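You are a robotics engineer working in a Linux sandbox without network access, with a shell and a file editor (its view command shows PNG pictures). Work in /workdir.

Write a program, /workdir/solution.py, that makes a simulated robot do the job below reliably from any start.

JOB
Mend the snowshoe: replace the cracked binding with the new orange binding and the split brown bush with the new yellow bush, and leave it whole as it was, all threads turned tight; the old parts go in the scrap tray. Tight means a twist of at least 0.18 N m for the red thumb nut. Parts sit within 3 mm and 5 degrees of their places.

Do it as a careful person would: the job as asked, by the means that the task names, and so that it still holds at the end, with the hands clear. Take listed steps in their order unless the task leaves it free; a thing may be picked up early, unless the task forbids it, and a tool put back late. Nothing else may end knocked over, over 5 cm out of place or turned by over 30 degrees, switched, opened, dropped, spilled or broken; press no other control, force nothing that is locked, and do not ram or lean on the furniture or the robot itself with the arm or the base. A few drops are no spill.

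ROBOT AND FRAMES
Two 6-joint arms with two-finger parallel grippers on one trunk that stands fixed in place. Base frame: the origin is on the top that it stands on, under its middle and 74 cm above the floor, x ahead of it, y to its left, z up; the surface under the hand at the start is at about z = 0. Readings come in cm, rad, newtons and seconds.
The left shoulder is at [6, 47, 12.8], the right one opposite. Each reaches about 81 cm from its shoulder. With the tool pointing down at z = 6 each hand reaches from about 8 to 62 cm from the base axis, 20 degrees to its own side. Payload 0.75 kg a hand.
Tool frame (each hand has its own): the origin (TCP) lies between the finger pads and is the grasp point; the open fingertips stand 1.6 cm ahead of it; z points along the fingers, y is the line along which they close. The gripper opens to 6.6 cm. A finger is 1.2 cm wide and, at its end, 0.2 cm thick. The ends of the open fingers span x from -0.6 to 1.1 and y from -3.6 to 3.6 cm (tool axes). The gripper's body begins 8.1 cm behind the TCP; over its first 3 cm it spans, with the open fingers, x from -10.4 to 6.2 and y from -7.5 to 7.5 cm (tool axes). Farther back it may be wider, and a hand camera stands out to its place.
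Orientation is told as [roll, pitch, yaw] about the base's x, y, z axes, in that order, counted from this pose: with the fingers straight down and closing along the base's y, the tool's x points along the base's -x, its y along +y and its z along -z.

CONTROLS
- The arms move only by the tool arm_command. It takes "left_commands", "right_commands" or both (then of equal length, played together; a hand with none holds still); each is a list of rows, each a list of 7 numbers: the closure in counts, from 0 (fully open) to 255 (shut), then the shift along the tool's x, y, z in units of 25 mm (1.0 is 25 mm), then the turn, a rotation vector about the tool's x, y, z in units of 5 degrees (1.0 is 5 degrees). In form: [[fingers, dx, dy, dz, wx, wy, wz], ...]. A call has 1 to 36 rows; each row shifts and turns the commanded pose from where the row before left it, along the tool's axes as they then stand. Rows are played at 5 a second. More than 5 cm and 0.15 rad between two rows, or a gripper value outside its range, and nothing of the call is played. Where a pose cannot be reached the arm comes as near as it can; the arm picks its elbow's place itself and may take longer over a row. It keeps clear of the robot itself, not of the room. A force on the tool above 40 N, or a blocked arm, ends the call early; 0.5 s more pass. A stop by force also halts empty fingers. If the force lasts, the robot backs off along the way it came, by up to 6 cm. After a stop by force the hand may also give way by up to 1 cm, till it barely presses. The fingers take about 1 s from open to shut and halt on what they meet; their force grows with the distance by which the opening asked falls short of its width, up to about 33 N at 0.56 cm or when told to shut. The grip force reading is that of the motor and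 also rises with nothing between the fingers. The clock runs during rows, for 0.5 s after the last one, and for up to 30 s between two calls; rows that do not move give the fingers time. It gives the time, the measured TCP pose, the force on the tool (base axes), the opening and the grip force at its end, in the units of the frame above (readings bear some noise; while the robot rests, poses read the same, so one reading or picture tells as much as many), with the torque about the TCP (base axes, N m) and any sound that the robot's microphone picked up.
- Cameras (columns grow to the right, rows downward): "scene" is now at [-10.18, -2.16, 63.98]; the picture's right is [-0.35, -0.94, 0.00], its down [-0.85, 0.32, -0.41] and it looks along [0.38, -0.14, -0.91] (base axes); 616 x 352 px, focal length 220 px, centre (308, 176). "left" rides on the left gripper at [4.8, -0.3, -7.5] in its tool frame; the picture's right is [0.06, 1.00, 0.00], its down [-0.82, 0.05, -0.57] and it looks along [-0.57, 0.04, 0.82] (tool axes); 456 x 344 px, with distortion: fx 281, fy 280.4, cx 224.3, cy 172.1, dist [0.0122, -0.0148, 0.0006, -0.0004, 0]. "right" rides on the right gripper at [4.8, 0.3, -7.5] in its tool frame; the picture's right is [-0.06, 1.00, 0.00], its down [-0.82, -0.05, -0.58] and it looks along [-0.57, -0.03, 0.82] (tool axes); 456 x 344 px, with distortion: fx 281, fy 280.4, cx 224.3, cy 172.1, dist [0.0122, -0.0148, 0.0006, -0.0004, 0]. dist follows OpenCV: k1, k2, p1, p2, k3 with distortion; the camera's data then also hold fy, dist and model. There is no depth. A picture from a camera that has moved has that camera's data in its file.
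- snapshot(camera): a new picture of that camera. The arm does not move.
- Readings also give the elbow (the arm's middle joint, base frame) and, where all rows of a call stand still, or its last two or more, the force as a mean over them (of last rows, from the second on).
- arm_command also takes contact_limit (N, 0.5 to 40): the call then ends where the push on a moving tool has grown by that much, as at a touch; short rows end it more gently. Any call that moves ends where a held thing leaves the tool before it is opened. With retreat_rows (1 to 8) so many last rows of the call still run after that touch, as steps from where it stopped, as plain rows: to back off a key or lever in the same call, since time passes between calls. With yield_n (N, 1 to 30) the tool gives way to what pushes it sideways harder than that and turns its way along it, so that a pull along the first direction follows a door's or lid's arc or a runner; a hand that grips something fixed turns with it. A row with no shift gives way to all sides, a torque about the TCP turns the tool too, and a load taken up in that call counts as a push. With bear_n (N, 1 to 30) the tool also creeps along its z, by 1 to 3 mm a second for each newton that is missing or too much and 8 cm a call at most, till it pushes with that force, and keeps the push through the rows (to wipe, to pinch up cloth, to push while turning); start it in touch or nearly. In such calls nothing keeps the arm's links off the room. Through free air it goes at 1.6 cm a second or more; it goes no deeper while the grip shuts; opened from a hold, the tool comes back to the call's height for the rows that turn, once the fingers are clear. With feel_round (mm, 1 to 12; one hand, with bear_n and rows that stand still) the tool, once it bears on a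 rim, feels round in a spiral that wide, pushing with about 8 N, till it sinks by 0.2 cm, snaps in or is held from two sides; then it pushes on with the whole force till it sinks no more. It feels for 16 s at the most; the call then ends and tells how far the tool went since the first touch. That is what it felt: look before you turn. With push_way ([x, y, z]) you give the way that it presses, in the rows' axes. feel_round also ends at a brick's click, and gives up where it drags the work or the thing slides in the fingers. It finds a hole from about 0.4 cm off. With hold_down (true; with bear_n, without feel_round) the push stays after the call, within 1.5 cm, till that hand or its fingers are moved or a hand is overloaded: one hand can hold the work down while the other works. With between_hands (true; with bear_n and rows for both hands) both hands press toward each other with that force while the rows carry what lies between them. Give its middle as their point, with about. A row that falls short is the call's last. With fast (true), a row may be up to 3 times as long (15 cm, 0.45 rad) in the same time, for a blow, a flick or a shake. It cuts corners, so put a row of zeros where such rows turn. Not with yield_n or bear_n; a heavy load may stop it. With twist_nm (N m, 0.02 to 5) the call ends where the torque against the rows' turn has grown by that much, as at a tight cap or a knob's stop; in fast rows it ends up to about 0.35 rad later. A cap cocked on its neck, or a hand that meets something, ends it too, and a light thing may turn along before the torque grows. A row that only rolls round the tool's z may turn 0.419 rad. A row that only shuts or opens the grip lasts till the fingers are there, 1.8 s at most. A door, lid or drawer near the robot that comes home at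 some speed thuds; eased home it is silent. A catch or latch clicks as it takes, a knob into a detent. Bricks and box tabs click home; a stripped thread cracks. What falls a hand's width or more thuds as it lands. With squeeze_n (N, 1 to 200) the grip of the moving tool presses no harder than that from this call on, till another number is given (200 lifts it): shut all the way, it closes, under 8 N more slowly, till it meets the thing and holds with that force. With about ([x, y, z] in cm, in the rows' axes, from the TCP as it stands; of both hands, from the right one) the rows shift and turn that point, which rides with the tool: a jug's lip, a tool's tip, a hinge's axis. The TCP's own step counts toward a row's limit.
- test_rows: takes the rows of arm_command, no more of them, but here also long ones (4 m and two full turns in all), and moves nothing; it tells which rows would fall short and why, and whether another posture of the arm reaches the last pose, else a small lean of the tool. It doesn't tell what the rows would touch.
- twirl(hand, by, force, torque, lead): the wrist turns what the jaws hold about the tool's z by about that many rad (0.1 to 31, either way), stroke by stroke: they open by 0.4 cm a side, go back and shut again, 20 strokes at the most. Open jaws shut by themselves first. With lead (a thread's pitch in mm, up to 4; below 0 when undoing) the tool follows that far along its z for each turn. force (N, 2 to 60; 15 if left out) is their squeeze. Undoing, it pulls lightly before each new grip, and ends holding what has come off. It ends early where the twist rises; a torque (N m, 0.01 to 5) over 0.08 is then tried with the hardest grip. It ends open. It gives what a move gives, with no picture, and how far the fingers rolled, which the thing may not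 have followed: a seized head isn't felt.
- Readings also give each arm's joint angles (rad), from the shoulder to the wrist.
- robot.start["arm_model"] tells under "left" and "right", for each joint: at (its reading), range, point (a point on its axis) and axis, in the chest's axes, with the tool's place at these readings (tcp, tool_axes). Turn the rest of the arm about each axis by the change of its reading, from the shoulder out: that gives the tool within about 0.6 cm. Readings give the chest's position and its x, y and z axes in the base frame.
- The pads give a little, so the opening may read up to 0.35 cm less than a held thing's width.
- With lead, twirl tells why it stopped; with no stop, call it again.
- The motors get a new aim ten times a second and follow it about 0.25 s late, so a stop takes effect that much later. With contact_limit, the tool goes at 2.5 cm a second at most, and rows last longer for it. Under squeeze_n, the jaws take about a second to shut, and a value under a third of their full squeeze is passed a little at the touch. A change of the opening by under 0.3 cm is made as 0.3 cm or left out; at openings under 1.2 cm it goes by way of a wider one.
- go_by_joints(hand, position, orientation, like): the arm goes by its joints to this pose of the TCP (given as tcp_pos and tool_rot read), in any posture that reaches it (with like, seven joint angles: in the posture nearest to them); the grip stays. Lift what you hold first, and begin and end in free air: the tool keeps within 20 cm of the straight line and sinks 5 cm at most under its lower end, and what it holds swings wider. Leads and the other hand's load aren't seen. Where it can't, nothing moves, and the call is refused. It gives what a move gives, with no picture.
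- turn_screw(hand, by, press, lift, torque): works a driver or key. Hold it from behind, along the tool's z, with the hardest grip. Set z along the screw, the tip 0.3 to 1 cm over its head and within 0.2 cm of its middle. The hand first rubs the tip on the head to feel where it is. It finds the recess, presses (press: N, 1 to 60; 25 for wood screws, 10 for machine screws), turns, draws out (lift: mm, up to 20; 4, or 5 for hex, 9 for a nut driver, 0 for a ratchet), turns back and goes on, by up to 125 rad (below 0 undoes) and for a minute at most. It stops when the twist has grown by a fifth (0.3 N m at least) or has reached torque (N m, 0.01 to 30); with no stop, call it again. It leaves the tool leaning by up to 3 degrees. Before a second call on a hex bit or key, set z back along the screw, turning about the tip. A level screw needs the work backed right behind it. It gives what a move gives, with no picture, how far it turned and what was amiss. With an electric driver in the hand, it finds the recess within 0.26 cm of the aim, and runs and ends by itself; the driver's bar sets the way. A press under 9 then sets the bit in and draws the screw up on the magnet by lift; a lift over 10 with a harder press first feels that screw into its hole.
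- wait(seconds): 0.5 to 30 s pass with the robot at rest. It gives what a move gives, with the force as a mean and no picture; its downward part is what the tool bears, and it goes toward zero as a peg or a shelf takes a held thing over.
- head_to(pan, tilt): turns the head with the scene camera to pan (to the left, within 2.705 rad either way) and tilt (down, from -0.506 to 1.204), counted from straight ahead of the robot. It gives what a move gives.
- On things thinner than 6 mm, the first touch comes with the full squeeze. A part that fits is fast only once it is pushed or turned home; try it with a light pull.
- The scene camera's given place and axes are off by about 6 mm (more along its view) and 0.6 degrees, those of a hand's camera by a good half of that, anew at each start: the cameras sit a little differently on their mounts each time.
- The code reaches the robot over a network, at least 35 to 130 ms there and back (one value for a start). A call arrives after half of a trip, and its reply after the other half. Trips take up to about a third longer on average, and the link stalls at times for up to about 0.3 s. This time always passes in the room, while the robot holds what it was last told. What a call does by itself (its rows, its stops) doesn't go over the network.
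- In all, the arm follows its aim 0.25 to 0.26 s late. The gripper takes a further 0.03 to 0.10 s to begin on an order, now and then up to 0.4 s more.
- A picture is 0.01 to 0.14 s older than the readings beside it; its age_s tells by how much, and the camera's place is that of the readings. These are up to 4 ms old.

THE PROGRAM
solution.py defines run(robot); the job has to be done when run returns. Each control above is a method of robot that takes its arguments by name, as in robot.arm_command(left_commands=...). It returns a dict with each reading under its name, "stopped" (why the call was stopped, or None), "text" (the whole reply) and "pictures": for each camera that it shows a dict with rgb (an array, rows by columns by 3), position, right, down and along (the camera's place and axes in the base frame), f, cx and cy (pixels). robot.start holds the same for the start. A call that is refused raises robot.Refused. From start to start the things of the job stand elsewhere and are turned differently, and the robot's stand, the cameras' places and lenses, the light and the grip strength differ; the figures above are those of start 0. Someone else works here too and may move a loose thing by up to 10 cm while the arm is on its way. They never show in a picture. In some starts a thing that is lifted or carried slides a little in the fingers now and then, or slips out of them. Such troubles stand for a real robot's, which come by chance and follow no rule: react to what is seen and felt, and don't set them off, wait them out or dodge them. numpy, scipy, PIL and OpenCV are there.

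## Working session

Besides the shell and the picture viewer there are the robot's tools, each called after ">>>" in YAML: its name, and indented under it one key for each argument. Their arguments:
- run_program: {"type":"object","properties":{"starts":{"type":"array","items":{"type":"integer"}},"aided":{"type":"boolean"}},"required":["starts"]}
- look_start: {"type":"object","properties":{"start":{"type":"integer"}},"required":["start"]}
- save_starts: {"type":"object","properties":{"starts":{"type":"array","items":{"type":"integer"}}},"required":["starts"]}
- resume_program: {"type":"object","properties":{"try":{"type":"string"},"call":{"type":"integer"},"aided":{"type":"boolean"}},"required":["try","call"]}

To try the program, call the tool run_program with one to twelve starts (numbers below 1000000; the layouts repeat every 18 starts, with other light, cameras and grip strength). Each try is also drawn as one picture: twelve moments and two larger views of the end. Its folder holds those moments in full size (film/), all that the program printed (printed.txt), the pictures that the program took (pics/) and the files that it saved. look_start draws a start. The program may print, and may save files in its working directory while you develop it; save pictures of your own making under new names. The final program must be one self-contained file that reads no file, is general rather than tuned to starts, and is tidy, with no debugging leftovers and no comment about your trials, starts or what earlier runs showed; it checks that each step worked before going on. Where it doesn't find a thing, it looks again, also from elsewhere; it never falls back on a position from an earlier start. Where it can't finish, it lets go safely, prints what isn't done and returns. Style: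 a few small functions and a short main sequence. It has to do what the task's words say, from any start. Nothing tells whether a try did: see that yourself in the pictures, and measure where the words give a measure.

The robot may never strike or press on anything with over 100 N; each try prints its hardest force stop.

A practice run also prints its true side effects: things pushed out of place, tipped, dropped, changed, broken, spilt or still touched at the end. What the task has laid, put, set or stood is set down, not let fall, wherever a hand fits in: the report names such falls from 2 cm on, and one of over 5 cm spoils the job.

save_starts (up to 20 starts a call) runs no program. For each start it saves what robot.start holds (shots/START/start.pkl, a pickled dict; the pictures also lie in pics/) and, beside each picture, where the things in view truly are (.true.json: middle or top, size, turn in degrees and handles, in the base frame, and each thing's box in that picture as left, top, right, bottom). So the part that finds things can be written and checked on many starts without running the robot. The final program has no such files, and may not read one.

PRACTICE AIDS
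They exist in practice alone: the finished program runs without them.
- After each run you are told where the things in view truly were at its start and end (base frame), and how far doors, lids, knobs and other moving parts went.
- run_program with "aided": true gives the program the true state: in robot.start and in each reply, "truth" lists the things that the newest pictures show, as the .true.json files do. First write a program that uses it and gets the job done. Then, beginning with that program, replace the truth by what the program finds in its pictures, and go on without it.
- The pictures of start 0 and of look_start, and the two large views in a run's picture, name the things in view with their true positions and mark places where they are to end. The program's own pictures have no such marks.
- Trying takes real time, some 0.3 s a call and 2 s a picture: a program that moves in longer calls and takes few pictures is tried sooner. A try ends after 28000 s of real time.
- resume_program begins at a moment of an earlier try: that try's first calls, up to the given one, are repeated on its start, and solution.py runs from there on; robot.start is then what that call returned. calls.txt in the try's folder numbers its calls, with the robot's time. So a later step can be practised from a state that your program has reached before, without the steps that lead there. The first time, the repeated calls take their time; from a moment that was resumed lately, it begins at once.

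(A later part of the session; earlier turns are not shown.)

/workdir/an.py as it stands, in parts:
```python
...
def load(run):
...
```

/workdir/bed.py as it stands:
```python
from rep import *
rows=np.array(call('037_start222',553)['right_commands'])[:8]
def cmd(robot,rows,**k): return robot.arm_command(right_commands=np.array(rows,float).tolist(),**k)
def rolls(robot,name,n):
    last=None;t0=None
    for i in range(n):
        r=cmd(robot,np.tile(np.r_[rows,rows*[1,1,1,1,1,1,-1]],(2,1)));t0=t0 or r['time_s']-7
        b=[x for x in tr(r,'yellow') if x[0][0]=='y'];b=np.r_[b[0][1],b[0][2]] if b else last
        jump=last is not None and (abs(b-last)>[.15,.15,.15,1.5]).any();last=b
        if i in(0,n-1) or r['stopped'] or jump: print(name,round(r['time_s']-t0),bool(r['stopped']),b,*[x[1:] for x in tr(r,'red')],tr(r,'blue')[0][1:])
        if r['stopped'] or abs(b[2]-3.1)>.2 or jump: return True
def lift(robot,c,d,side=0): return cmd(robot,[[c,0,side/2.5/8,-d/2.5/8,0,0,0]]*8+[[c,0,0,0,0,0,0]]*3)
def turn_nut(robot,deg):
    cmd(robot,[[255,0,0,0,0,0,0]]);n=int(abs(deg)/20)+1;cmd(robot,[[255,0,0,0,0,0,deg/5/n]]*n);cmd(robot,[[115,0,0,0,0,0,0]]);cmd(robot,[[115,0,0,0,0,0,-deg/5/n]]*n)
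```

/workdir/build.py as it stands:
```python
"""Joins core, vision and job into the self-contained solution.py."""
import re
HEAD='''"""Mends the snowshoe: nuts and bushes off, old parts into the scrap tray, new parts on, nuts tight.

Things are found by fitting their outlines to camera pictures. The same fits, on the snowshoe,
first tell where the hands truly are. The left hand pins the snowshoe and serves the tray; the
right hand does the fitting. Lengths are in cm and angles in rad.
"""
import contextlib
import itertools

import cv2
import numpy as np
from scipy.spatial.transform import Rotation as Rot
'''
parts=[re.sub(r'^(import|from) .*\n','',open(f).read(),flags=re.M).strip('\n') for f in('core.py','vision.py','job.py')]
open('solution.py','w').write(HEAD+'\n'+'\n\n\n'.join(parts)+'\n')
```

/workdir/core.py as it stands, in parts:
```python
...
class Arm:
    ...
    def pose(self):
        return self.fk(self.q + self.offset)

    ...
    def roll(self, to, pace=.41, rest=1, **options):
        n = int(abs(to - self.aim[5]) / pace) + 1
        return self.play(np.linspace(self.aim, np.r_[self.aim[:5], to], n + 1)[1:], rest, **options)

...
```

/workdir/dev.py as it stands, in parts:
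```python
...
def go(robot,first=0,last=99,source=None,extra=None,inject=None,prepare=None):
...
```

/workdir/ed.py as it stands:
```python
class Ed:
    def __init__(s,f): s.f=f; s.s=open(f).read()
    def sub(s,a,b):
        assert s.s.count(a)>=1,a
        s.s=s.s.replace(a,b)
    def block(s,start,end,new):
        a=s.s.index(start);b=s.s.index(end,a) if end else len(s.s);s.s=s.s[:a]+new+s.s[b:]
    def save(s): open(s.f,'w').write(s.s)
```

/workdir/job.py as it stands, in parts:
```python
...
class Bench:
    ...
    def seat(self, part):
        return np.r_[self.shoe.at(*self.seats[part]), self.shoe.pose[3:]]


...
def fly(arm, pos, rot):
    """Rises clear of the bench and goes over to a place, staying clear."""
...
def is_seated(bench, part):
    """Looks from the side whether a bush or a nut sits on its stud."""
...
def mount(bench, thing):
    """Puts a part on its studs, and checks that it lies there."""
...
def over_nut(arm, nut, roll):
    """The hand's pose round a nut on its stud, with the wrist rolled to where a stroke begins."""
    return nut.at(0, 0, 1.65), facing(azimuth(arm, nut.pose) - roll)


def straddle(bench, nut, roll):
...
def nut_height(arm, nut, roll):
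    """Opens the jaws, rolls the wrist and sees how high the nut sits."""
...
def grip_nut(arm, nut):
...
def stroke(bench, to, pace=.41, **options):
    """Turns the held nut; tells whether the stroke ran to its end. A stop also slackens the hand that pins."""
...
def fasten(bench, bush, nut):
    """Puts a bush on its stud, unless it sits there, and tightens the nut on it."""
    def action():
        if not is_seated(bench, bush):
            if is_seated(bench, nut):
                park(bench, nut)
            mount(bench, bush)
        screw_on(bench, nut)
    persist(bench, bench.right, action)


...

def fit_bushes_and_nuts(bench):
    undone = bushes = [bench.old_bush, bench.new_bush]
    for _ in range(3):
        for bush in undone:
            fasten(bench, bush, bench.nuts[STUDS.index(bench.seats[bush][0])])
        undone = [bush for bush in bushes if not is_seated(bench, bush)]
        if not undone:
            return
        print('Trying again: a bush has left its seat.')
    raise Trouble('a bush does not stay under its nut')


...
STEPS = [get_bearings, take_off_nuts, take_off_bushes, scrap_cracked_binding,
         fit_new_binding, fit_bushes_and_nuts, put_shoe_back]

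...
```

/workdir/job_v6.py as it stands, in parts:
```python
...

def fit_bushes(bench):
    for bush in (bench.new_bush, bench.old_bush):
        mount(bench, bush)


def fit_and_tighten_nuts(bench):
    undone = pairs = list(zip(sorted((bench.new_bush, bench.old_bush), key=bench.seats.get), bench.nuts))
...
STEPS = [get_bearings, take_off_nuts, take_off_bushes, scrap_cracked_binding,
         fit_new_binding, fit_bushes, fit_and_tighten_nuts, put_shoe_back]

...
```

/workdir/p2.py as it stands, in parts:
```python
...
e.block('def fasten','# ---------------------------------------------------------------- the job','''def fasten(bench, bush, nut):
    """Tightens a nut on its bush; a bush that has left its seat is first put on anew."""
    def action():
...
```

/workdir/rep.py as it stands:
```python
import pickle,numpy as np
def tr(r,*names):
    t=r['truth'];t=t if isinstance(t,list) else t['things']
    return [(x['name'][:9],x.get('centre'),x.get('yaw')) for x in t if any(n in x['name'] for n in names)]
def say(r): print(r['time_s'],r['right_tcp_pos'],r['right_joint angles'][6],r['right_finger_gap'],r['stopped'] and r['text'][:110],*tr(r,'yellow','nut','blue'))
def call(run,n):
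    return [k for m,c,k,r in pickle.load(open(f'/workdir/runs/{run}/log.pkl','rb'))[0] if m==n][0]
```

>>> resume_program:
  try: "037_start222"
  call: 552
  aided: true

```text
start 222: the program ran to its end; ended at 1714 s after 105 calls; force stops 0; side effects: none; picture: runs/048_start222/film.png
truly, at the start (base frame, cm): orange binding middle [40.2, -52.9, 2.7], turned 40.0 degrees; yellow bush middle [42.8, -19.5, 3.1], turned -90.0 degrees; new yellow bush middle [11.0, -30.5, 0.6], turned -154.0 degrees; red thumb nut middle [42.8, -19.5, 4.4], turned -90.0 degrees; red thumb nut middle [31.2, -19.5, 4.4], turned -90.0 degrees; cracked binding middle [37.0, -16.0, 4.7], turned -90.0 degrees; scrap tray top [33.6, 22.6, 0.4], turned -94.0 degrees; scrap tray middle [33.6, 22.6, 1.8], turned -94.0 degrees; blue snowshoe middle [37.0, -14.9, 2.5], turned -90.0 degrees
truly, at the end (base frame, cm): orange binding middle [39.1, -16.2, 4.7], turned -85.0 degrees; yellow bush middle [45.1, -19.3, 3.1], turned -35.0 degrees; red thumb nut middle [45.1, -19.2, 4.7], turned -48.0 degrees; red thumb nut middle [33.5, -20.3, 4.4], turned 164.0 degrees; cracked binding middle [33.7, 22.6, 3.1], turned 175.0 degrees; split brown bush middle [38.6, 16.2, 1.0], turned 176.0 degrees; scrap tray top [33.6, 22.5, 0.4], turned -94.0 degrees; blue snowshoe middle [38.9, -15.2, 2.5], turned -85.0 degrees; scrap tray middle [33.6, 22.5, 1.8], turned -94.0 degrees; snowshoe leaflet middle [68.6, -14.8, 13.3], turned -92.0 degrees
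no pin 7 False [ 44.3 -19.6   3.1 -87. ] ([44.3, -19.6, 4.7], -68.0) ([32.7, -20.1, 4.4], 161.0) ([38.3, -15.2, 2.5], -87.0)
no pin 560 False [ 44.3 -19.6   3.1 -87. ] ([44.3, -19.6, 4.7], -68.0) ([32.7, -20.1, 4.4], 161.0) ([38.3, -15.2, 2.5], -87.0)
pin again 7 False [ 44.3 -19.6   3.1 -87. ] ([44.3, -19.6, 4.7], -68.0) ([32.7, -20.1, 4.4], 161.0) ([38.3, -15.2, 2.5], -87.0)
pin again 154 False [ 45.1 -19.3   3.1 -35. ] ([45.1, -19.2, 4.7], -48.0) ([33.5, -20.3, 4.4], 164.0) ([38.9, -15.2, 2.5], -85.0)
```

```bash
cd /workdir; cat > bj5.py <<'EOF'
"""sudden moves of the pinned shoe while the right hand is away"""
import glob,pickle,sys,numpy as np,collections
T=collections.Counter();J=collections.defaultdict(list)
for pre in sys.argv[1:]:
  for f in sorted(glob.glob(f'runs/{pre}*/log.pkl')):
    try: log=pickle.load(open(f,'rb'))[0];n,c,k,r=log[1]
    except Exception: continue
    last=None
    for n,c,k,r in log:
        tr=r.get('truth');tr=tr if isinstance(tr,list) or tr is None else tr['things']
        if not tr or 'time_s' not in r: continue
        s=[t for t in tr if 'blue snow' in t['name']]
        if not s: last=None;continue
        s=s[0];p=np.array(s['centre']);R=np.array(r['right_tcp_pos']);L=np.array(r['left_tcp_pos'])
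        ok=(R[2]>9.5 or abs(R[0]-p[0])>14 or abs(R[1]-p[1])>27) and L[2]<4 and np.linalg.norm(L-p)<21
        B={t['name']:t['yaw']-s['yaw'] for t in tr if 'bush' in t['name'] and abs(t['centre'][2]-3.1)<.15}
        on=[t['name'][:3] for t in tr if 'binding' in t['name'] and abs(t['centre'][2]-4.7)<.1]
        if ok and last and 'left_commands' not in k:
            key=(*on,'band' if any((y+1)%20<4 for y in last[3].values()) else 'clear' if last[3] else 'none');T[key]+=r['time_s']-last[0]
            d=np.linalg.norm(p-last[1]);spun=any(abs((B[x]-last[3][x]+180)%360-180)>3 for x in B if x in last[3])
            if d>.15 or spun: J[key].append(f"{d:.1f}{'s'*spun}")
        last=(r['time_s'],p,s['yaw'],B) if ok else None
for k in sorted(T): print(k,int(T[k]),*J[k])
EOF
python3 bj5.py 02 03 04
```

```text
('cra', 'band') 6652
('none',) 3684
('ora', 'band') 4736 0.0s 0.0s 0.0s 0.0s 0.0s 0.0s 0.0s 0.0s 0.0s 0.1s 0.0s 0.0s 0.0s 0.0s 0.0s 0.0s 0.0s 0.1s 0.0s 0.0s 0.1s 0.0s 0.0s 0.0s 0.0s 0.0s 0.0s
('ora', 'clear') 15638 0.0s 0.0s 0.0s 0.0s
('ora', 'none') 3349
```

```bash
cd /workdir && cat > solution.py <<'EOF'
import sys; sys.path.insert(0,'/workdir')
import dev,job,bed,numpy as np
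def prepare(b,R):
    R.n=552
    for a in b.arms: a.aim=a.q.copy()
    b.mounted|=set(b.nuts)
    for n in b.nuts: n.pose=b.seat(n)
def extra(b,R):
    a,nut=b.right,b.nuts[0]
    job.straddle(b,nut,2.9);job.nut_height(a,nut,2.9);job.grip_nut(a,nut);job.stroke(b,-2.9);job.nut_height(a,nut,2.9)
    job.fly(a,a.pose[0],a.pose[1]);R.snapshot(camera='right')
    bed.rolls(R,'first loose',120)
def run(robot): dev.go(robot,first=6,last=6,source='037_start222',prepare=prepare,extra=extra)
EOF
```

```text
(no output)
```

>>> resume_program:
  try: "037_start222"
  call: 552
  aided: true

```text
start 222: the program ran to its end; ended at 1034 s after 22 calls; force stops 0; side effects: snowshoe is still touched; picture: runs/049_start222/film.png
truly, at the start (base frame, cm): orange binding middle [40.2, -52.9, 2.7], turned 40.0 degrees; yellow bush middle [42.8, -19.5, 3.1], turned -90.0 degrees; new yellow bush middle [11.0, -30.5, 0.6], turned -154.0 degrees; red thumb nut middle [42.8, -19.5, 4.4], turned -90.0 degrees; red thumb nut middle [31.2, -19.5, 4.4], turned -90.0 degrees; cracked binding middle [37.0, -16.0, 4.7], turned -90.0 degrees; scrap tray top [33.6, 22.6, 0.4], turned -94.0 degrees; scrap tray middle [33.6, 22.6, 1.8], turned -94.0 degrees; blue snowshoe middle [37.0, -14.9, 2.5], turned -90.0 degrees
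truly, at the end (base frame, cm): orange binding middle [38.4, -16.3, 4.7], turned -88.0 degrees; new yellow bush middle [32.7, -20.1, 3.1], turned 150.0 degrees; red thumb nut middle [44.3, -19.6, 4.7], turned -68.0 degrees; red thumb nut middle [32.7, -20.1, 4.5], turned 134.0 degrees; cracked binding middle [33.7, 22.6, 3.1], turned 175.0 degrees; split brown bush middle [38.6, 16.2, 1.0], turned 176.0 degrees; scrap tray top [33.6, 22.5, 0.4], turned -94.0 degrees; blue snowshoe middle [38.3, -15.2, 2.5], turned -88.0 degrees; scrap tray middle [33.6, 22.5, 1.8], turned -94.0 degrees; snowshoe leaflet middle [68.6, -14.8, 13.3], turned -92.0 degrees
first loose 7 False None ([32.7, -20.1, 4.5], 134.0) ([38.3, -15.2, 2.5], -88.0)
FAILED 574 1034.3 TypeError("'NoneType' object is not subscriptable")
```

```bash
cd /workdir && python3 - <<'EOF'
from ed import Ed
e=Ed('solution.py')
e.sub("    job.fly(a,a.pose[0],a.pose[1]);R.snapshot(camera='right')\n","""    for roll in (-2.9,2.9,0,1.5,-1.5):
        job.fly(a,*job.over_nut(a,b.nuts[1],roll))
        if any(x[0][0]=='y' for x in bed.tr(R.snapshot(camera='right'),'yellow')): break
    else:
        job.straddle(b,b.nuts[1],-2.9);R.snapshot(camera='right');job.fly(a,*a.pose)
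    a.roll(2.9)
""")
e.save()
EOF
```

```text
(no output)
```

>>> resume_program:
  try: "037_start222"
  call: 552
  aided: true

```text
start 222: the program ran to its end; ended at 1049 s after 25 calls; force stops 0; side effects: snowshoe is still touched; picture: runs/050_start222/film.png
truly, at the start (base frame, cm): orange binding middle [40.2, -52.9, 2.7], turned 40.0 degrees; yellow bush middle [42.8, -19.5, 3.1], turned -90.0 degrees; new yellow bush middle [11.0, -30.5, 0.6], turned -154.0 degrees; red thumb nut middle [42.8, -19.5, 4.4], turned -90.0 degrees; red thumb nut middle [31.2, -19.5, 4.4], turned -90.0 degrees; cracked binding middle [37.0, -16.0, 4.7], turned -90.0 degrees; scrap tray top [33.6, 22.6, 0.4], turned -94.0 degrees; scrap tray middle [33.6, 22.6, 1.8], turned -94.0 degrees; blue snowshoe middle [37.0, -14.9, 2.5], turned -90.0 degrees
truly, at the end (base frame, cm): orange binding middle [38.4, -16.3, 4.7], turned -87.0 degrees; yellow bush middle [44.6, -20.5, 3.6], turned -67.0 degrees; red thumb nut middle [44.3, -19.7, 4.7], turned -45.0 degrees; red thumb nut middle [32.7, -20.2, 4.5], turned 134.0 degrees; cracked binding middle [33.7, 22.6, 3.1], turned 175.0 degrees; split brown bush middle [38.6, 16.2, 1.0], turned 176.0 degrees; scrap tray top [33.6, 22.5, 0.4], turned -94.0 degrees; blue snowshoe middle [38.3, -15.3, 2.5], turned -87.0 degrees; scrap tray middle [33.6, 22.5, 1.8], turned -94.0 degrees; snowshoe leaflet middle [68.6, -14.8, 13.3], turned -92.0 degrees
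first loose 7 False [ 44.6 -20.5   3.6 -67. ] ([44.3, -19.7, 4.7], -45.0) ([32.7, -20.2, 4.5], 134.0) ([38.3, -15.3, 2.5], -87.0)
done 577 1049.2
```

```bash
cd /workdir; cat > solution.py <<'EOF'
import sys; sys.path.insert(0,'/workdir')
from bed import *
def run(robot):
    full=np.array(call('037_start222',553)['right_commands'])
    for i in range(5):
        cmd(robot,[[255,0,0,0,0,0,0]]);r=cmd(robot,np.c_[255+0*full[:,0],full[:,1:]]);print(*tr(r,'yellow','red')[:3])
        if i<4: cmd(robot,[[115,0,0,-.04,0,0,0]]);cmd(robot,full*[1,1,1,1,1,1,-1])
    lift(robot,255,7);rows[:,0]=255;rows[:,6]*=-1
    rolls(robot,'no nut',120)
EOF
```

```text
(no output)
```

>>> resume_program:
  try: "037_start222"
  call: 552
  aided: true

```text
start 222: the program ran to its end; ended at 1373 s after 67 calls; force stops 0; side effects: snowshoe is still touched; picture: runs/051_start222/film.png
truly, at the start (base frame, cm): orange binding middle [40.2, -52.9, 2.7], turned 40.0 degrees; yellow bush middle [42.8, -19.5, 3.1], turned -90.0 degrees; new yellow bush middle [11.0, -30.5, 0.6], turned -154.0 degrees; red thumb nut middle [42.8, -19.5, 4.4], turned -90.0 degrees; red thumb nut middle [31.2, -19.5, 4.4], turned -90.0 degrees; cracked binding middle [37.0, -16.0, 4.7], turned -90.0 degrees; scrap tray top [33.6, 22.6, 0.4], turned -94.0 degrees; scrap tray middle [33.6, 22.6, 1.8], turned -94.0 degrees; blue snowshoe middle [37.0, -14.9, 2.5], turned -90.0 degrees
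truly, at the end (base frame, cm): orange binding middle [38.4, -16.3, 4.7], turned -88.0 degrees; yellow bush middle [44.1, -19.6, 3.1], turned -87.0 degrees; new yellow bush middle [32.6, -20.1, 3.1], turned 150.0 degrees; red thumb nut middle [44.2, -19.7, 5.0], turned 63.0 degrees; red thumb nut middle [32.6, -20.1, 4.4], turned 162.0 degrees; cracked binding middle [33.7, 22.6, 3.1], turned 175.0 degrees; split brown bush middle [38.6, 16.2, 1.0], turned 176.0 degrees; scrap tray top [33.6, 22.5, 0.4], turned -94.0 degrees; blue snowshoe middle [38.2, -15.3, 2.5], turned -88.0 degrees; scrap tray middle [33.6, 22.5, 1.8], turned -94.0 degrees; snowshoe leaflet middle [68.6, -14.8, 13.3], turned -92.0 degrees
('yellow bu', [44.4, -19.5, 3.1], -87.0) ('red thumb', [44.4, -19.6, 4.8], -96.0) ('red thumb', [32.8, -20.1, 4.4], 162.0)
('yellow bu', [44.4, -19.5, 3.1], -87.0) ('red thumb', [44.4, -19.6, 4.9], -127.0) ('red thumb', [32.9, -20.1, 4.4], 162.0)
('yellow bu', [44.4, -19.5, 3.1], -87.0) ('red thumb', [44.4, -19.6, 4.9], -155.0) ('red thumb', [32.8, -20.1, 4.4], 162.0)
('yellow bu', [44.3, -19.6, 3.1], -87.0) ('red thumb', [44.3, -19.6, 5.0], 177.0) ('red thumb', [32.7, -20.1, 4.4], 161.0)
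('yellow bu', [44.2, -19.6, 3.1], -87.0) ('red thumb', [44.3, -19.6, 5.0], 149.0) ('red thumb', [32.7, -20.1, 4.4], 161.0)
no nut 7 False [ 44.2 -19.6   3.1 -87. ] ([44.2, -19.2, 10.8], 136.0) ([32.6, -20.1, 4.4], 161.0) ([38.2, -15.3, 2.5], -88.0)
no nut 334 True [ 44.1 -19.6   3.1 -87. ] ([44.2, -19.7, 5.0], 63.0) ([32.6, -20.1, 4.4], 162.0) ([38.2, -15.3, 2.5], -88.0)
```

```bash
cd /workdir && cat > solution.py <<'EOF'
import sys; sys.path.insert(0,'/workdir')
from bed import *
def tell(r): print(r['time_s'],r['right_tcp_pos'],r['right_joint angles'][6],r['right_finger_gap'],r['right_ft_torque'][2],[l[:110] for l in r['text'].split('\n') if 'stopped in' in l],*[x[1:] for x in tr(r,'orange','new yellow','red')])
def run(robot):
    tell(robot.start)
    tell(cmd(robot,[[255,0,0,0,0,0,2.2909444]]*29+[[255,0,0,0,0,0,0]],twist_nm=.12))
    print(tr(robot.snapshot(camera='right'),'bush'))
EOF
sed -n 560,585p runs/046_start269/calls.txt | tr '\n' ';' | sed 's/arm_command/a/g'
```

```text
560 959.3 s a;561 960.2 s a;562 964.0 s a;563 964.8 s a;564 965.7 s a;565 969.5 s a;566 969.5 s snapshot;567 970.4 s a;568 971.3 s a;569 972.3 s a;570 982.8 s a;571 983.6 s a;572 984.6 s a;573 988.3 s a;574 988.4 s snapshot;575 989.2 s a;576 990.5 s a;577 991.5 s a;578 992.9 s a;579 994.0 s a;580 995.4 s a;581 997.0 s a;582 1003.4 s a;583 1004.5 s a;584 1004.6 s snapshot;585 1006.4 s a;
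```

>>> resume_program:
  try: "046_start262"
  call: 584
  aided: true

```text
start 262: the program ran to its end; ended at 1039 s after 2 calls; force stops 0; side effects: snowshoe was pushed out of place; snowshoe is still touched; shoe nut is still touched; bush does not stay where it was left; picture: runs/052_start262/film.png
truly, at the start (base frame, cm): orange binding middle [23.2, -31.9, 2.7], turned -169.0 degrees; yellow bush middle [42.8, 0.5, 3.1], turned -90.0 degrees; new yellow bush middle [16.4, -11.8, 0.6], turned -88.0 degrees; red thumb nut middle [42.8, 0.5, 4.4], turned -90.0 degrees; red thumb nut middle [31.2, 0.5, 4.4], turned -90.0 degrees; cracked binding middle [37.0, 4.0, 4.7], turned -90.0 degrees; split brown bush middle [31.2, 0.5, 3.1], turned -90.0 degrees; scrap tray top [35.6, 43.1, 0.4], turned -94.0 degrees; blue snowshoe middle [37.0, 5.1, 2.5], turned -90.0 degrees; snowshoe leaflet middle [65.7, 0.4, 13.3], turned -100.0 degrees; scrap tray middle [35.6, 43.1, 1.8], turned -94.0 degrees
truly, at the end (base frame, cm): orange binding middle [32.9, -1.8, 4.7], turned -90.0 degrees; yellow bush middle [38.7, -5.3, 3.1], turned 26.0 degrees; new yellow bush middle [27.0, -5.2, 3.1], turned -91.0 degrees; red thumb nut middle [38.7, -5.3, 4.4], turned 161.0 degrees; red thumb nut middle [27.1, -5.2, 4.6], turned -50.0 degrees; cracked binding middle [36.1, 43.3, 3.1], turned 177.0 degrees; split brown bush middle [41.1, 36.9, 1.0], turned 176.0 degrees; scrap tray top [35.6, 43.1, 0.4], turned -94.0 degrees; blue snowshoe middle [32.9, -0.6, 2.5], turned -90.0 degrees; scrap tray middle [35.6, 43.1, 1.8], turned -94.0 degrees; snowshoe leaflet middle [65.7, 0.4, 13.3], turned -100.0 degrees
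1028.8 [26.95, -5.32, 5.76] -2.908 2.46 0.05 [] ([32.9, -1.8, 4.7], -90.0) ([27.0, -5.2, 3.1], -91.0) ([38.7, -5.3, 4.4], 161.0) ([27.1, -5.2, 4.7], -79.0)
1039.0 [26.93, -5.34, 5.67] 2.875 2.46 0.06 [] ([32.9, -1.8, 4.7], -90.0) ([27.0, -5.2, 3.1], -91.0) ([38.7, -5.3, 4.4], 161.0) ([27.1, -5.2, 4.6], -50.0)
[('yellow bu', [38.7, -5.3, 3.1], 26.0), ('new yello', [27.0, -5.2, 3.1], -91.0)]
```

>>> resume_program:
  try: "046_start269"
  call: 578
  aided: true

```text
start 269: the program ran to its end; ended at 999 s after 2 calls; force stops 1, the hardest at 192 N; side effects: bush on the floor; picture: runs/053_start269/film.png
truly, at the start (base frame, cm): orange binding middle [44.9, -52.5, 2.7], turned -83.0 degrees; yellow bush middle [37.8, -19.5, 3.1], turned -90.0 degrees; new yellow bush middle [10.8, -19.3, 0.6], turned -137.0 degrees; red thumb nut middle [37.8, -19.5, 4.4], turned -90.0 degrees; red thumb nut middle [26.2, -19.5, 4.4], turned -90.0 degrees; cracked binding middle [32.0, -16.0, 4.7], turned -90.0 degrees; scrap tray top [35.6, 24.4, 0.4], turned -81.0 degrees; scrap tray middle [35.6, 24.4, 1.8], turned -81.0 degrees; blue snowshoe middle [32.0, -14.9, 2.5], turned -90.0 degrees
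truly, at the end (base frame, cm): orange binding middle [33.7, -19.4, 4.7], turned -78.0 degrees; red thumb nut middle [40.1, -21.6, 4.4], turned 159.0 degrees; red thumb nut middle [28.7, -24.1, 4.5], turned 164.0 degrees; cracked binding middle [35.6, 24.3, 3.1], turned -171.0 degrees; split brown bush middle [42.2, 19.5, 1.0], turned -170.0 degrees; scrap tray top [35.6, 24.4, 0.4], turned -81.0 degrees; blue snowshoe middle [33.4, -18.3, 2.5], turned -78.0 degrees; scrap tray middle [35.6, 24.4, 1.8], turned -81.0 degrees; snowshoe leaflet middle [59.5, -11.3, 13.3], turned -77.0 degrees
992.9 [27.05, -22.56, 8.32] -2.318 2.38 0.0 ['stopped in row 4 (left hand): the force on the tool passed its limit at 192 N (the readings are from after the'] ([33.7, -19.4, 4.7], -78.0) ([-83.0, 22.0, -24.2], -131.0) ([40.1, -21.6, 4.4], 159.0) ([28.7, -24.1, 4.5], 164.0)
999.0 [27.14, -22.75, 8.63] 3.06 0.0 0.11 [] ([33.7, -19.4, 4.7], -78.0) ([-65.6, -71.4, -73.0], 128.0) ([40.1, -21.6, 4.4], 159.0) ([28.7, -24.1, 4.5], 164.0)
[('new yello', [-65.6, -71.4, -73.0], 128.0)]
```

```bash
cd /workdir; cat > bj6.py <<'EOF'
"""spells of a seated, unclamped bush at one turn: angle, seconds, whether it ended in a jump"""
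import glob,pickle,sys,numpy as np,collections
S=[]
for pre in sys.argv[1:]:
  for f in sorted(glob.glob(f'runs/{pre}*/log.pkl')):
    try: log=pickle.load(open(f,'rb'))[0];n,c,k,r=log[1]
    except Exception: continue
    cur={}
    for n,c,k,r in log:
        tr=r.get('truth');tr=tr if isinstance(tr,list) or tr is None else tr['things']
        if not tr or 'time_s' not in r: continue
        s=[t for t in tr if t['name']=='orange binding' and abs(t['centre'][2]-4.7)<.1]
        for t in tr:
            if s and 'yellow bush' in t['name'] and 'centre' in t:
                nut=[x['centre'][2] for x in tr if 'nut' in x['name'] and x['centre'][2]<5.2 and np.linalg.norm(np.subtract(x['centre'],t['centre'])[:2])<1]
                rel=int(t['yaw']-s[0]['yaw']+180)%360-180;m=t['name']
                held=not nut and np.linalg.norm(np.subtract(r['right_tcp_pos'],t['centre']))<2.3 and r['right_finger_gap']<2.7
                free=abs(t['centre'][2]-3.1)<.15 and not held and nut!=[4.4]
                if m in cur:
                    jump=abs((rel-cur[m][0][-1]+180)%360-180)>3 and not held
                    if jump or not free: S.append((np.median(cur[m][0]),r['time_s']-cur[m][1],jump,m[0]));del cur[m]
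                    else: cur[m][0].append(rel);cur[m][2]=r['time_s']
                if free and m not in cur: cur[m]=[[rel],r['time_s'],r['time_s']]
    S+=[(np.median(a),t1-t0,False,m[0]) for m,(a,t0,t1) in cur.items()]
G=collections.defaultdict(list)
for a,t,j,m in S:
    if (a+1.2)%20<4.4 and (t>20 or j): G[int(round((a-1)/20)*20)].append(f"{m}{int(a-round((a-1)/20)*20):+d}:{t:.0f}{'*'*j}")
for g in sorted(G): print(g,*sorted(G[g],key=lambda x:(x[1:3],int(x.split(':')[1].strip('*')))))
EOF
python3 bj6.py 02 03 041 043 045
```

```text
-180 n+0:26* n+0:70* y+0:106* y+0:360 n+1:205 n+2:4*
-160 n-1:32
-100 n+0:196 n+0:212 n-1:199 n-1:207
-80 n+0:4* n+0:43* n+0:74* n+0:106* n+0:167 n+0:211 n+1:212 n-1:213
-60 y+1:315
-40 y+2:163 n+2:212
-20 n+0:28* y+0:287 y+0:324 y+0:327 y+1:263* y+1:304 y+1:329 y+1:355 y+2:303 n+3:144 y+3:303* y-1:380
0 y+0:2* y+0:9* y+0:15* y+0:22* y+0:32* y+0:32* y+0:33* y+0:59* y+0:60* y+0:76* y+0:105* y+0:152* y+0:163* y+0:164* y+0:164* y+0:168* y+0:177* y+0:177* y+0:249* y+0:312* y+0:319 y+0:335 y+0:339 y+0:343 y+0:350 y+0:356 y+0:385 y+1:4* y+1:33* y+1:61* y+1:62* n+1:64* y+1:177* y+2:4* y+2:4* y+2:6* y+2:6* y+2:31* y+2:40* n+2:48* y+2:308 y+3:326 y-1:13* y-1:35* y-1:35* y-1:42* y-1:42* y-1:56* n-1:72* y-1:165* y-1:309 y-1:381
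20 y+2:9* n+2:234 y+3:388
60 n+0:194 n+0:213 n+3:106*
140 n+2:57* n+2:100*
160 n+0:20* n+1:206 y+2:2* n+2:214
```

```bash
cd /workdir && python3 - <<'EOF'
from ed import Ed
e=Ed('job.py')
e.sub('def fit_bushes_and_nuts(bench):','''def fit_bushes(bench):
    for bush in (bench.new_bush, bench.old_bush):
        mount(bench, bush)


def fit_and_tighten_nuts(bench):''')
e.sub('fit_new_binding, fit_bushes_and_nuts, put_shoe_back','fit_new_binding, fit_bushes, fit_and_tighten_nuts, put_shoe_back')
e.sub('"""Puts a bush on its stud, unless it sits there, and tightens the nut on it."""','"""Tightens a nut on its bush; a bush that has left its seat is first put on anew."""')
e.sub('''        if not is_seated(bench, bush):
            if is_seated''','''        if not is_seated(bench, bush):
            print(f'Trying again: the {bush.name} has left its seat.')
            if is_seated''')
e.sub("        print('Trying again: a bush has left its seat.')\n","")
e.save()
EOF
python3 build.py && python3 -c "import solution" && cp solution.py solution_054.py; diff solution_046.py solution.py
```

```text
1052c1052
<     """Puts a bush on its stud, unless it sits there, and tightens the nut on it."""
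---
>     """Tightens a nut on its bush; a bush that has left its seat is first put on anew."""
1054a1055
>             print(f'Trying again: the {bush.name} has left its seat.')
1102c1103,1108
< def fit_bushes_and_nuts(bench):
---
> def fit_bushes(bench):
>     for bush in (bench.new_bush, bench.old_bush):
>         mount(bench, bush)
> 
> 
> def fit_and_tighten_nuts(bench):
1110d1115
<         print('Trying again: a bush has left its seat.')
1122c1127
<          fit_new_binding, fit_bushes_and_nuts, put_shoe_back]
---
>          fit_new_binding, fit_bushes, fit_and_tighten_nuts, put_shoe_back]
```

>>> run_program:
  starts: [273,274,275,276,277,278,279,280,281,282,283,284]

```text
start 273: the program ran to its end; ended at 1128 s after 632 calls; force stops 0; side effects: none; picture: runs/054_start273/film.png
truly, at the start (base frame, cm): orange binding middle [16.3, -28.3, 2.7], turned 68.0 degrees; yellow bush middle [37.8, 5.5, 3.1], turned -90.0 degrees; new yellow bush middle [44.9, -3.6, 0.6], turned 21.0 degrees; red thumb nut middle [37.8, 5.5, 4.4], turned -90.0 degrees; red thumb nut middle [26.2, 5.5, 4.4], turned -90.0 degrees; cracked binding middle [32.0, 9.0, 4.7], turned -90.0 degrees; scrap tray top [44.5, 47.5, 0.4], turned -92.0 degrees; blue snowshoe middle [32.0, 10.1, 2.5], turned -90.0 degrees; snowshoe leaflet middle [60.9, 3.9, 13.3], turned -92.0 degrees; scrap tray middle [44.5, 47.5, 1.8], turned -92.0 degrees
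truly, at the end (base frame, cm): orange binding middle [31.7, 8.9, 4.7], turned -90.0 degrees; yellow bush middle [37.4, 5.4, 3.1], turned -103.0 degrees; new yellow bush middle [25.8, 5.3, 3.1], turned -157.0 degrees; red thumb nut middle [37.4, 5.3, 4.4], turned 178.0 degrees; red thumb nut middle [25.8, 5.3, 4.4], turned 136.0 degrees; cracked binding middle [44.5, 47.7, 3.1], turned 178.0 degrees; split brown bush middle [50.1, 41.4, 1.0], turned 177.0 degrees; scrap tray top [44.5, 47.5, 0.4], turned -92.0 degrees; scrap tray middle [44.5, 47.5, 1.8], turned -92.0 degrees; blue snowshoe middle [31.6, 10.0, 2.5], turned -90.0 degrees
The snowshoe is mended.

start 274: the program ran to its end; ended at 1020 s after 602 calls; force stops 0; side effects: none; picture: runs/054_start274/film.png
truly, at the start (base frame, cm): orange binding middle [37.4, -38.3, 2.7], turned -79.0 degrees; yellow bush middle [37.8, -4.5, 3.1], turned -90.0 degrees; new yellow bush middle [15.1, -24.5, 0.6], turned 57.0 degrees; red thumb nut middle [37.8, -4.5, 4.4], turned -90.0 degrees; red thumb nut middle [26.2, -4.5, 4.4], turned -90.0 degrees; cracked binding middle [32.0, -1.0, 4.7], turned -90.0 degrees; split brown bush middle [26.2, -4.5, 3.1], turned -90.0 degrees; scrap tray top [32.6, 40.2, 0.4], turned -104.0 degrees; blue snowshoe middle [32.0, 0.1, 2.5], turned -90.0 degrees; snowshoe leaflet middle [57.6, 4.2, 13.3], turned -90.0 degrees; scrap tray middle [32.6, 40.2, 1.8], turned -104.0 degrees
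truly, at the end (base frame, cm): orange binding middle [32.3, -1.4, 4.7], turned -90.0 degrees; red thumb nut middle [38.1, -4.8, 4.4], turned 158.0 degrees; red thumb nut middle [26.5, -4.8, 4.4], turned 139.0 degrees; cracked binding middle [33.3, 40.3, 3.1], turned 166.0 degrees; split brown bush middle [36.7, 33.0, 1.0], turned 166.0 degrees; scrap tray top [32.6, 40.2, 0.4], turned -104.0 degrees; scrap tray middle [32.6, 40.2, 1.8], turned -104.0 degrees
The snowshoe is mended.

start 275: the program ran to its end; ended at 1087 s after 618 calls; force stops 0; side effects: none; picture: runs/054_start275/film.png
truly, at the start (base frame, cm): orange binding middle [30.1, -40.8, 2.7], turned 22.0 degrees; yellow bush middle [42.8, -9.5, 3.1], turned -90.0 degrees; new yellow bush middle [20.1, -9.9, 0.6], turned -170.0 degrees; red thumb nut middle [42.8, -9.5, 4.4], turned -90.0 degrees; red thumb nut middle [31.2, -9.5, 4.4], turned -90.0 degrees; cracked binding middle [37.0, -6.0, 4.7], turned -90.0 degrees; split brown bush middle [31.2, -9.5, 3.1], turned -90.0 degrees; scrap tray top [36.1, 32.3, 0.4], turned -82.0 degrees; blue snowshoe middle [37.0, -4.9, 2.5], turned -90.0 degrees; snowshoe leaflet middle [65.7, 5.8, 13.3], turned -93.0 degrees; scrap tray middle [36.1, 32.3, 1.8], turned -82.0 degrees
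truly, at the end (base frame, cm): orange binding middle [37.4, -6.3, 4.7], turned -90.0 degrees; red thumb nut middle [43.1, -9.9, 4.4], turned 165.0 degrees; red thumb nut middle [31.5, -9.9, 4.4], turned 141.0 degrees; cracked binding middle [36.4, 32.4, 3.1], turned -173.0 degrees; split brown bush middle [42.3, 27.1, 1.0], turned -172.0 degrees; scrap tray top [36.1, 32.3, 0.4], turned -82.0 degrees; scrap tray middle [36.1, 32.3, 1.8], turned -82.0 degrees
The snowshoe is mended.

start 276: the program ran to its end; ended at 1101 s after 632 calls; force stops 0; side effects: none; picture: runs/054_start276/film.png
truly, at the start (base frame, cm): orange binding middle [40.2, -52.9, 2.7], turned 40.0 degrees; yellow bush middle [42.8, -19.5, 3.1], turned -90.0 degrees; new yellow bush middle [11.0, -30.5, 0.6], turned -154.0 degrees; red thumb nut middle [42.8, -19.5, 4.4], turned -90.0 degrees; red thumb nut middle [31.2, -19.5, 4.4], turned -90.0 degrees; cracked binding middle [37.0, -16.0, 4.7], turned -90.0 degrees; split brown bush middle [31.2, -19.5, 3.1], turned -90.0 degrees; scrap tray top [33.6, 22.6, 0.4], turned -94.0 degrees; scrap tray middle [33.6, 22.6, 1.8], turned -94.0 degrees; blue snowshoe middle [37.0, -14.9, 2.5], turned -90.0 degrees
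truly, at the end (base frame, cm): orange binding middle [37.3, -16.8, 4.7], turned -91.0 degrees; yellow bush middle [43.1, -20.4, 3.1], turned -133.0 degrees; red thumb nut middle [43.0, -20.4, 4.4], turned -173.0 degrees; red thumb nut middle [31.4, -20.3, 4.4], turned 149.0 degrees; cracked binding middle [33.3, 22.5, 3.1], turned 176.0 degrees; split brown bush middle [38.2, 16.1, 1.0], turned 176.0 degrees; scrap tray top [33.2, 22.5, 0.4], turned -95.0 degrees; scrap tray middle [33.2, 22.5, 1.8], turned -95.0 degrees; blue snowshoe middle [37.2, -15.7, 2.5], turned -90.0 degrees
The snowshoe is mended.

start 277: the program ran to its end; ended at 1074 s after 639 calls; force stops 0; side effects: none; picture: runs/054_start277/film.png
truly, at the start (base frame, cm): orange binding middle [40.0, -33.0, 2.7], turned 41.0 degrees; yellow bush middle [42.8, 0.5, 3.1], turned -90.0 degrees; new yellow bush middle [14.4, -13.7, 0.6], turned -123.0 degrees; red thumb nut middle [42.8, 0.5, 4.4], turned -90.0 degrees; red thumb nut middle [31.2, 0.5, 4.4], turned -90.0 degrees; cracked binding middle [37.0, 4.0, 4.7], turned -90.0 degrees; split brown bush middle [31.2, 0.5, 3.1], turned -90.0 degrees; scrap tray top [33.2, 39.0, 0.4], turned -89.0 degrees; blue snowshoe middle [37.0, 5.1, 2.5], turned -90.0 degrees; scrap tray middle [33.2, 39.0, 1.8], turned -89.0 degrees; snowshoe leaflet middle [66.9, 2.9, 13.3], turned -94.0 degrees
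truly, at the end (base frame, cm): orange binding middle [36.6, 4.0, 4.7], turned -90.0 degrees; yellow bush middle [42.3, 0.4, 3.1], turned -107.0 degrees; new yellow bush middle [30.7, 0.6, 3.1], turned -121.0 degrees; red thumb nut middle [42.3, 0.4, 4.4], turned -178.0 degrees; red thumb nut middle [30.7, 0.5, 4.4], turned 146.0 degrees; cracked binding middle [33.5, 39.0, 3.1], turned -179.0 degrees; split brown bush middle [38.8, 32.9, 1.0], turned 179.0 degrees; scrap tray top [33.2, 39.0, 0.4], turned -89.0 degrees; scrap tray middle [33.2, 39.0, 1.8], turned -89.0 degrees
The snowshoe is mended.

start 278: the program ran to its end; ended at 586 s after 322 calls; force stops 0; side effects: none; picture: runs/054_start278/film.png
truly, at the start (base frame, cm): orange binding middle [28.2, -47.7, 2.7], turned -71.0 degrees; yellow bush middle [37.8, -14.5, 3.1], turned -90.0 degrees; new yellow bush middle [13.8, -14.8, 0.6], turned 54.0 degrees; red thumb nut middle [37.8, -14.5, 4.4], turned -90.0 degrees; red thumb nut middle [26.2, -14.5, 4.4], turned -90.0 degrees; cracked binding middle [32.0, -11.0, 4.7], turned -90.0 degrees; split brown bush middle [26.2, -14.5, 3.1], turned -90.0 degrees; scrap tray top [31.8, 30.1, 0.4], turned -97.0 degrees; blue snowshoe middle [32.0, -9.9, 2.5], turned -90.0 degrees; scrap tray middle [31.8, 30.1, 1.8], turned -97.0 degrees; snowshoe leaflet middle [62.0, -6.9, 13.3], turned -86.0 degrees
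truly, at the end (base frame, cm): orange binding middle [28.2, -47.7, 2.7], turned -71.0 degrees; yellow bush middle [10.8, -24.4, 0.6], turned -91.0 degrees; new yellow bush middle [13.8, -14.8, 0.6], turned 54.0 degrees; red thumb nut middle [19.9, -29.8, 0.8], turned 177.0 degrees; red thumb nut middle [17.0, -24.3, 0.8], turned 174.0 degrees; cracked binding middle [21.7, -4.0, 4.0], turned -81.0 degrees; split brown bush middle [36.4, 23.3, 1.0], turned 173.0 degrees; scrap tray top [31.9, 30.1, 0.4], turned -97.0 degrees; scrap tray middle [31.9, 30.1, 1.8], turned -97.0 degrees; blue snowshoe middle [31.9, -10.1, 2.5], turned -91.0 degrees
Trying again: the cracked binding slipped out.
Trying again: the cracked binding is not under the hand.
Trying again: the cracked binding is not under the hand.
Trying again: the cracked binding is not under the hand.
Trying again: the cracked binding is not under the hand.
Stopped: the cracked binding is not under the hand. Not done: scrap cracked binding, fit new binding, fit bushes, fit and tighten nuts, put shoe back

start 279: the program ran to its end; ended at 1136 s after 625 calls; force stops 0; side effects: none; picture: runs/054_start279/film.png
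truly, at the start (base frame, cm): orange binding middle [31.0, -46.6, 2.7], turned 175.0 degrees; yellow bush middle [37.8, -14.5, 3.1], turned -90.0 degrees; new yellow bush middle [17.4, -23.7, 0.6], turned -115.0 degrees; red thumb nut middle [37.8, -14.5, 4.4], turned -90.0 degrees; red thumb nut middle [26.2, -14.5, 4.4], turned -90.0 degrees; cracked binding middle [32.0, -11.0, 4.7], turned -90.0 degrees; split brown bush middle [26.2, -14.5, 3.1], turned -90.0 degrees; scrap tray top [35.1, 28.9, 0.4], turned -88.0 degrees; blue snowshoe middle [32.0, -9.9, 2.5], turned -90.0 degrees; scrap tray middle [35.1, 28.9, 1.8], turned -88.0 degrees; snowshoe leaflet middle [64.2, -1.7, 13.3], turned -88.0 degrees
truly, at the end (base frame, cm): orange binding middle [32.1, -11.7, 4.7], turned -91.0 degrees; red thumb nut middle [37.8, -15.4, 4.4], turned 170.0 degrees; red thumb nut middle [26.2, -15.2, 4.4], turned 148.0 degrees; cracked binding middle [35.2, 28.8, 3.1], turned -178.0 degrees; split brown bush middle [40.5, 23.0, 1.0], turned -179.0 degrees; scrap tray top [35.1, 28.9, 0.4], turned -88.0 degrees; scrap tray middle [35.1, 28.9, 1.8], turned -88.0 degrees; blue snowshoe middle [32.1, -10.7, 2.5], turned -91.0 degrees
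Trying again: the cracked binding is not under the hand.
The snowshoe is mended.

start 280: the program ran to its end; ended at 1161 s after 659 calls; force stops 0; side effects: none; picture: runs/054_start280/film.png
truly, at the start (base frame, cm): orange binding middle [23.2, -31.9, 2.7], turned -169.0 degrees; yellow bush middle [42.8, 0.5, 3.1], turned -90.0 degrees; new yellow bush middle [16.4, -11.8, 0.6], turned -88.0 degrees; red thumb nut middle [42.8, 0.5, 4.4], turned -90.0 degrees; red thumb nut middle [31.2, 0.5, 4.4], turned -90.0 degrees; cracked binding middle [37.0, 4.0, 4.7], turned -90.0 degrees; split brown bush middle [31.2, 0.5, 3.1], turned -90.0 degrees; scrap tray top [35.6, 43.1, 0.4], turned -94.0 degrees; blue snowshoe middle [37.0, 5.1, 2.5], turned -90.0 degrees; scrap tray middle [35.6, 43.1, 1.8], turned -94.0 degrees; snowshoe leaflet middle [65.7, 0.4, 13.3], turned -100.0 degrees
truly, at the end (base frame, cm): orange binding middle [36.8, 3.8, 4.7], turned -91.0 degrees; yellow bush middle [42.5, 0.2, 3.1], turned -134.0 degrees; new yellow bush middle [31.0, 0.5, 3.1], turned -26.0 degrees; red thumb nut middle [42.5, 0.2, 4.4], turned 166.0 degrees; red thumb nut middle [30.9, 0.5, 4.4], turned 138.0 degrees; cracked binding middle [36.4, 43.2, 3.1], turned 177.0 degrees; split brown bush middle [41.1, 36.9, 1.0], turned 177.0 degrees; scrap tray top [35.6, 43.1, 0.4], turned -94.0 degrees; scrap tray middle [35.6, 43.1, 1.8], turned -94.0 degrees
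The snowshoe is mended.

start 281: the program ran to its end; ended at 1085 s after 620 calls; force stops 0; side effects: none; picture: runs/054_start281/film.png
truly, at the start (base frame, cm): orange binding middle [52.1, -43.8, 2.7], turned 5.0 degrees; yellow bush middle [42.8, -14.5, 3.1], turned -90.0 degrees; new yellow bush middle [21.3, -20.2, 0.6], turned 171.0 degrees; red thumb nut middle [42.8, -14.5, 4.4], turned -90.0 degrees; red thumb nut middle [31.2, -14.5, 4.4], turned -90.0 degrees; cracked binding middle [37.0, -11.0, 4.7], turned -90.0 degrees; split brown bush middle [31.2, -14.5, 3.1], turned -90.0 degrees; scrap tray top [37.4, 26.4, 0.4], turned -87.0 degrees; blue snowshoe middle [37.0, -9.9, 2.5], turned -90.0 degrees; scrap tray middle [37.4, 26.4, 1.8], turned -87.0 degrees; snowshoe leaflet middle [66.3, -4.8, 13.3], turned -87.0 degrees
truly, at the end (base frame, cm): orange binding middle [36.9, -11.3, 4.7], turned -90.0 degrees; red thumb nut middle [42.7, -15.0, 4.4], turned 161.0 degrees; red thumb nut middle [31.1, -14.7, 4.4], turned 162.0 degrees; cracked binding middle [37.5, 26.4, 3.1], turned -177.0 degrees; split brown bush middle [43.2, 20.8, 1.0], turned -177.0 degrees; scrap tray top [37.4, 26.4, 0.4], turned -87.0 degrees; scrap tray middle [37.4, 26.4, 1.8], turned -87.0 degrees; blue snowshoe middle [37.0, -10.2, 2.5], turned -91.0 degrees
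The snowshoe is mended.

start 282: the program ran to its end; ended at 1095 s after 624 calls; force stops 0; side effects: none; picture: runs/054_start282/film.png
truly, at the start (base frame, cm): orange binding middle [57.1, -48.0, 2.7], turned 61.0 degrees; yellow bush middle [42.8, -14.5, 3.1], turned -90.0 degrees; new yellow bush middle [23.5, -12.6, 0.6], turned 52.0 degrees; red thumb nut middle [42.8, -14.5, 4.4], turned -90.0 degrees; red thumb nut middle [31.2, -14.5, 4.4], turned -90.0 degrees; cracked binding middle [37.0, -11.0, 4.7], turned -90.0 degrees; split brown bush middle [31.2, -14.5, 3.1], turned -90.0 degrees; scrap tray top [34.5, 27.8, 0.4], turned -87.0 degrees; blue snowshoe middle [37.0, -9.9, 2.5], turned -90.0 degrees; scrap tray middle [34.5, 27.8, 1.8], turned -87.0 degrees; snowshoe leaflet middle [68.0, 1.9, 13.3], turned -91.0 degrees
truly, at the end (base frame, cm): orange binding middle [37.4, -11.6, 4.7], turned -89.0 degrees; red thumb nut middle [43.3, -15.0, 4.4], turned 162.0 degrees; red thumb nut middle [31.7, -15.2, 4.4], turned 165.0 degrees; cracked binding middle [34.6, 27.8, 3.1], turned -177.0 degrees; split brown bush middle [40.2, 22.0, 1.0], turned -177.0 degrees; scrap tray top [34.5, 27.8, 0.4], turned -87.0 degrees; scrap tray middle [34.5, 27.8, 1.8], turned -87.0 degrees; blue snowshoe middle [37.4, -10.5, 2.5], turned -89.0 degrees
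The snowshoe is mended.

start 283: the program ran to its end; ended at 1050 s after 615 calls; force stops 0; side effects: none; picture: runs/054_start283/film.png
truly, at the start (base frame, cm): orange binding middle [54.0, -44.9, 2.7], turned 4.0 degrees; yellow bush middle [42.8, -14.5, 3.1], turned -90.0 degrees; new yellow bush middle [18.3, -35.0, 0.6], turned 121.0 degrees; red thumb nut middle [42.8, -14.5, 4.4], turned -90.0 degrees; red thumb nut middle [31.2, -14.5, 4.4], turned -90.0 degrees; cracked binding middle [37.0, -11.0, 4.7], turned -90.0 degrees; split brown bush middle [31.2, -14.5, 3.1], turned -90.0 degrees; scrap tray top [42.2, 29.0, 0.4], turned -71.0 degrees; scrap tray middle [42.2, 29.0, 1.8], turned -71.0 degrees; blue snowshoe middle [37.0, -9.9, 2.5], turned -90.0 degrees
truly, at the end (base frame, cm): orange binding middle [37.7, -11.7, 4.7], turned -88.0 degrees; red thumb nut middle [43.5, -15.1, 4.4], turned 164.0 degrees; red thumb nut middle [31.9, -15.3, 4.4], turned 160.0 degrees; cracked binding middle [42.4, 29.1, 3.1], turned -162.0 degrees; split brown bush middle [49.3, 25.0, 1.0], turned -162.0 degrees; scrap tray top [42.2, 29.0, 0.4], turned -71.0 degrees; scrap tray middle [42.2, 29.0, 1.8], turned -71.0 degrees; blue snowshoe middle [37.7, -10.6, 2.5], turned -89.0 degrees
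The snowshoe is mended.

start 284: the program ran to its end; ended at 1159 s after 665 calls; force stops 0; side effects: none; picture: runs/054_start284/film.png
truly, at the start (base frame, cm): orange binding middle [25.6, -32.2, 2.7], turned -5.0 degrees; new yellow bush middle [19.4, -2.8, 0.6], turned 76.0 degrees; red thumb nut middle [42.8, 0.5, 4.4], turned -90.0 degrees; red thumb nut middle [31.2, 0.5, 4.4], turned -90.0 degrees; cracked binding middle [37.0, 4.0, 4.7], turned -90.0 degrees; split brown bush middle [31.2, 0.5, 3.1], turned -90.0 degrees; scrap tray top [39.3, 44.1, 0.4], turned -102.0 degrees; blue snowshoe middle [37.0, 5.1, 2.5], turned -90.0 degrees; snowshoe leaflet middle [62.4, 6.0, 13.3], turned -92.0 degrees; scrap tray middle [39.3, 44.1, 1.8], turned -102.0 degrees
truly, at the end (base frame, cm): orange binding middle [36.6, 3.6, 4.7], turned -90.0 degrees; yellow bush middle [42.3, 0.0, 3.1], turned -104.0 degrees; new yellow bush middle [30.9, 0.1, 3.1], turned 72.0 degrees; red thumb nut middle [42.4, 0.0, 4.4], turned 156.0 degrees; red thumb nut middle [30.8, 0.1, 4.4], turned 138.0 degrees; cracked binding middle [39.4, 44.1, 3.1], turned 167.0 degrees; split brown bush middle [43.5, 37.1, 1.0], turned 168.0 degrees; scrap tray top [39.3, 44.1, 0.4], turned -102.0 degrees; scrap tray middle [39.3, 44.1, 1.8], turned -102.0 degrees
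Trying again: the orange binding is not under the hand.
The snowshoe is mended.
```

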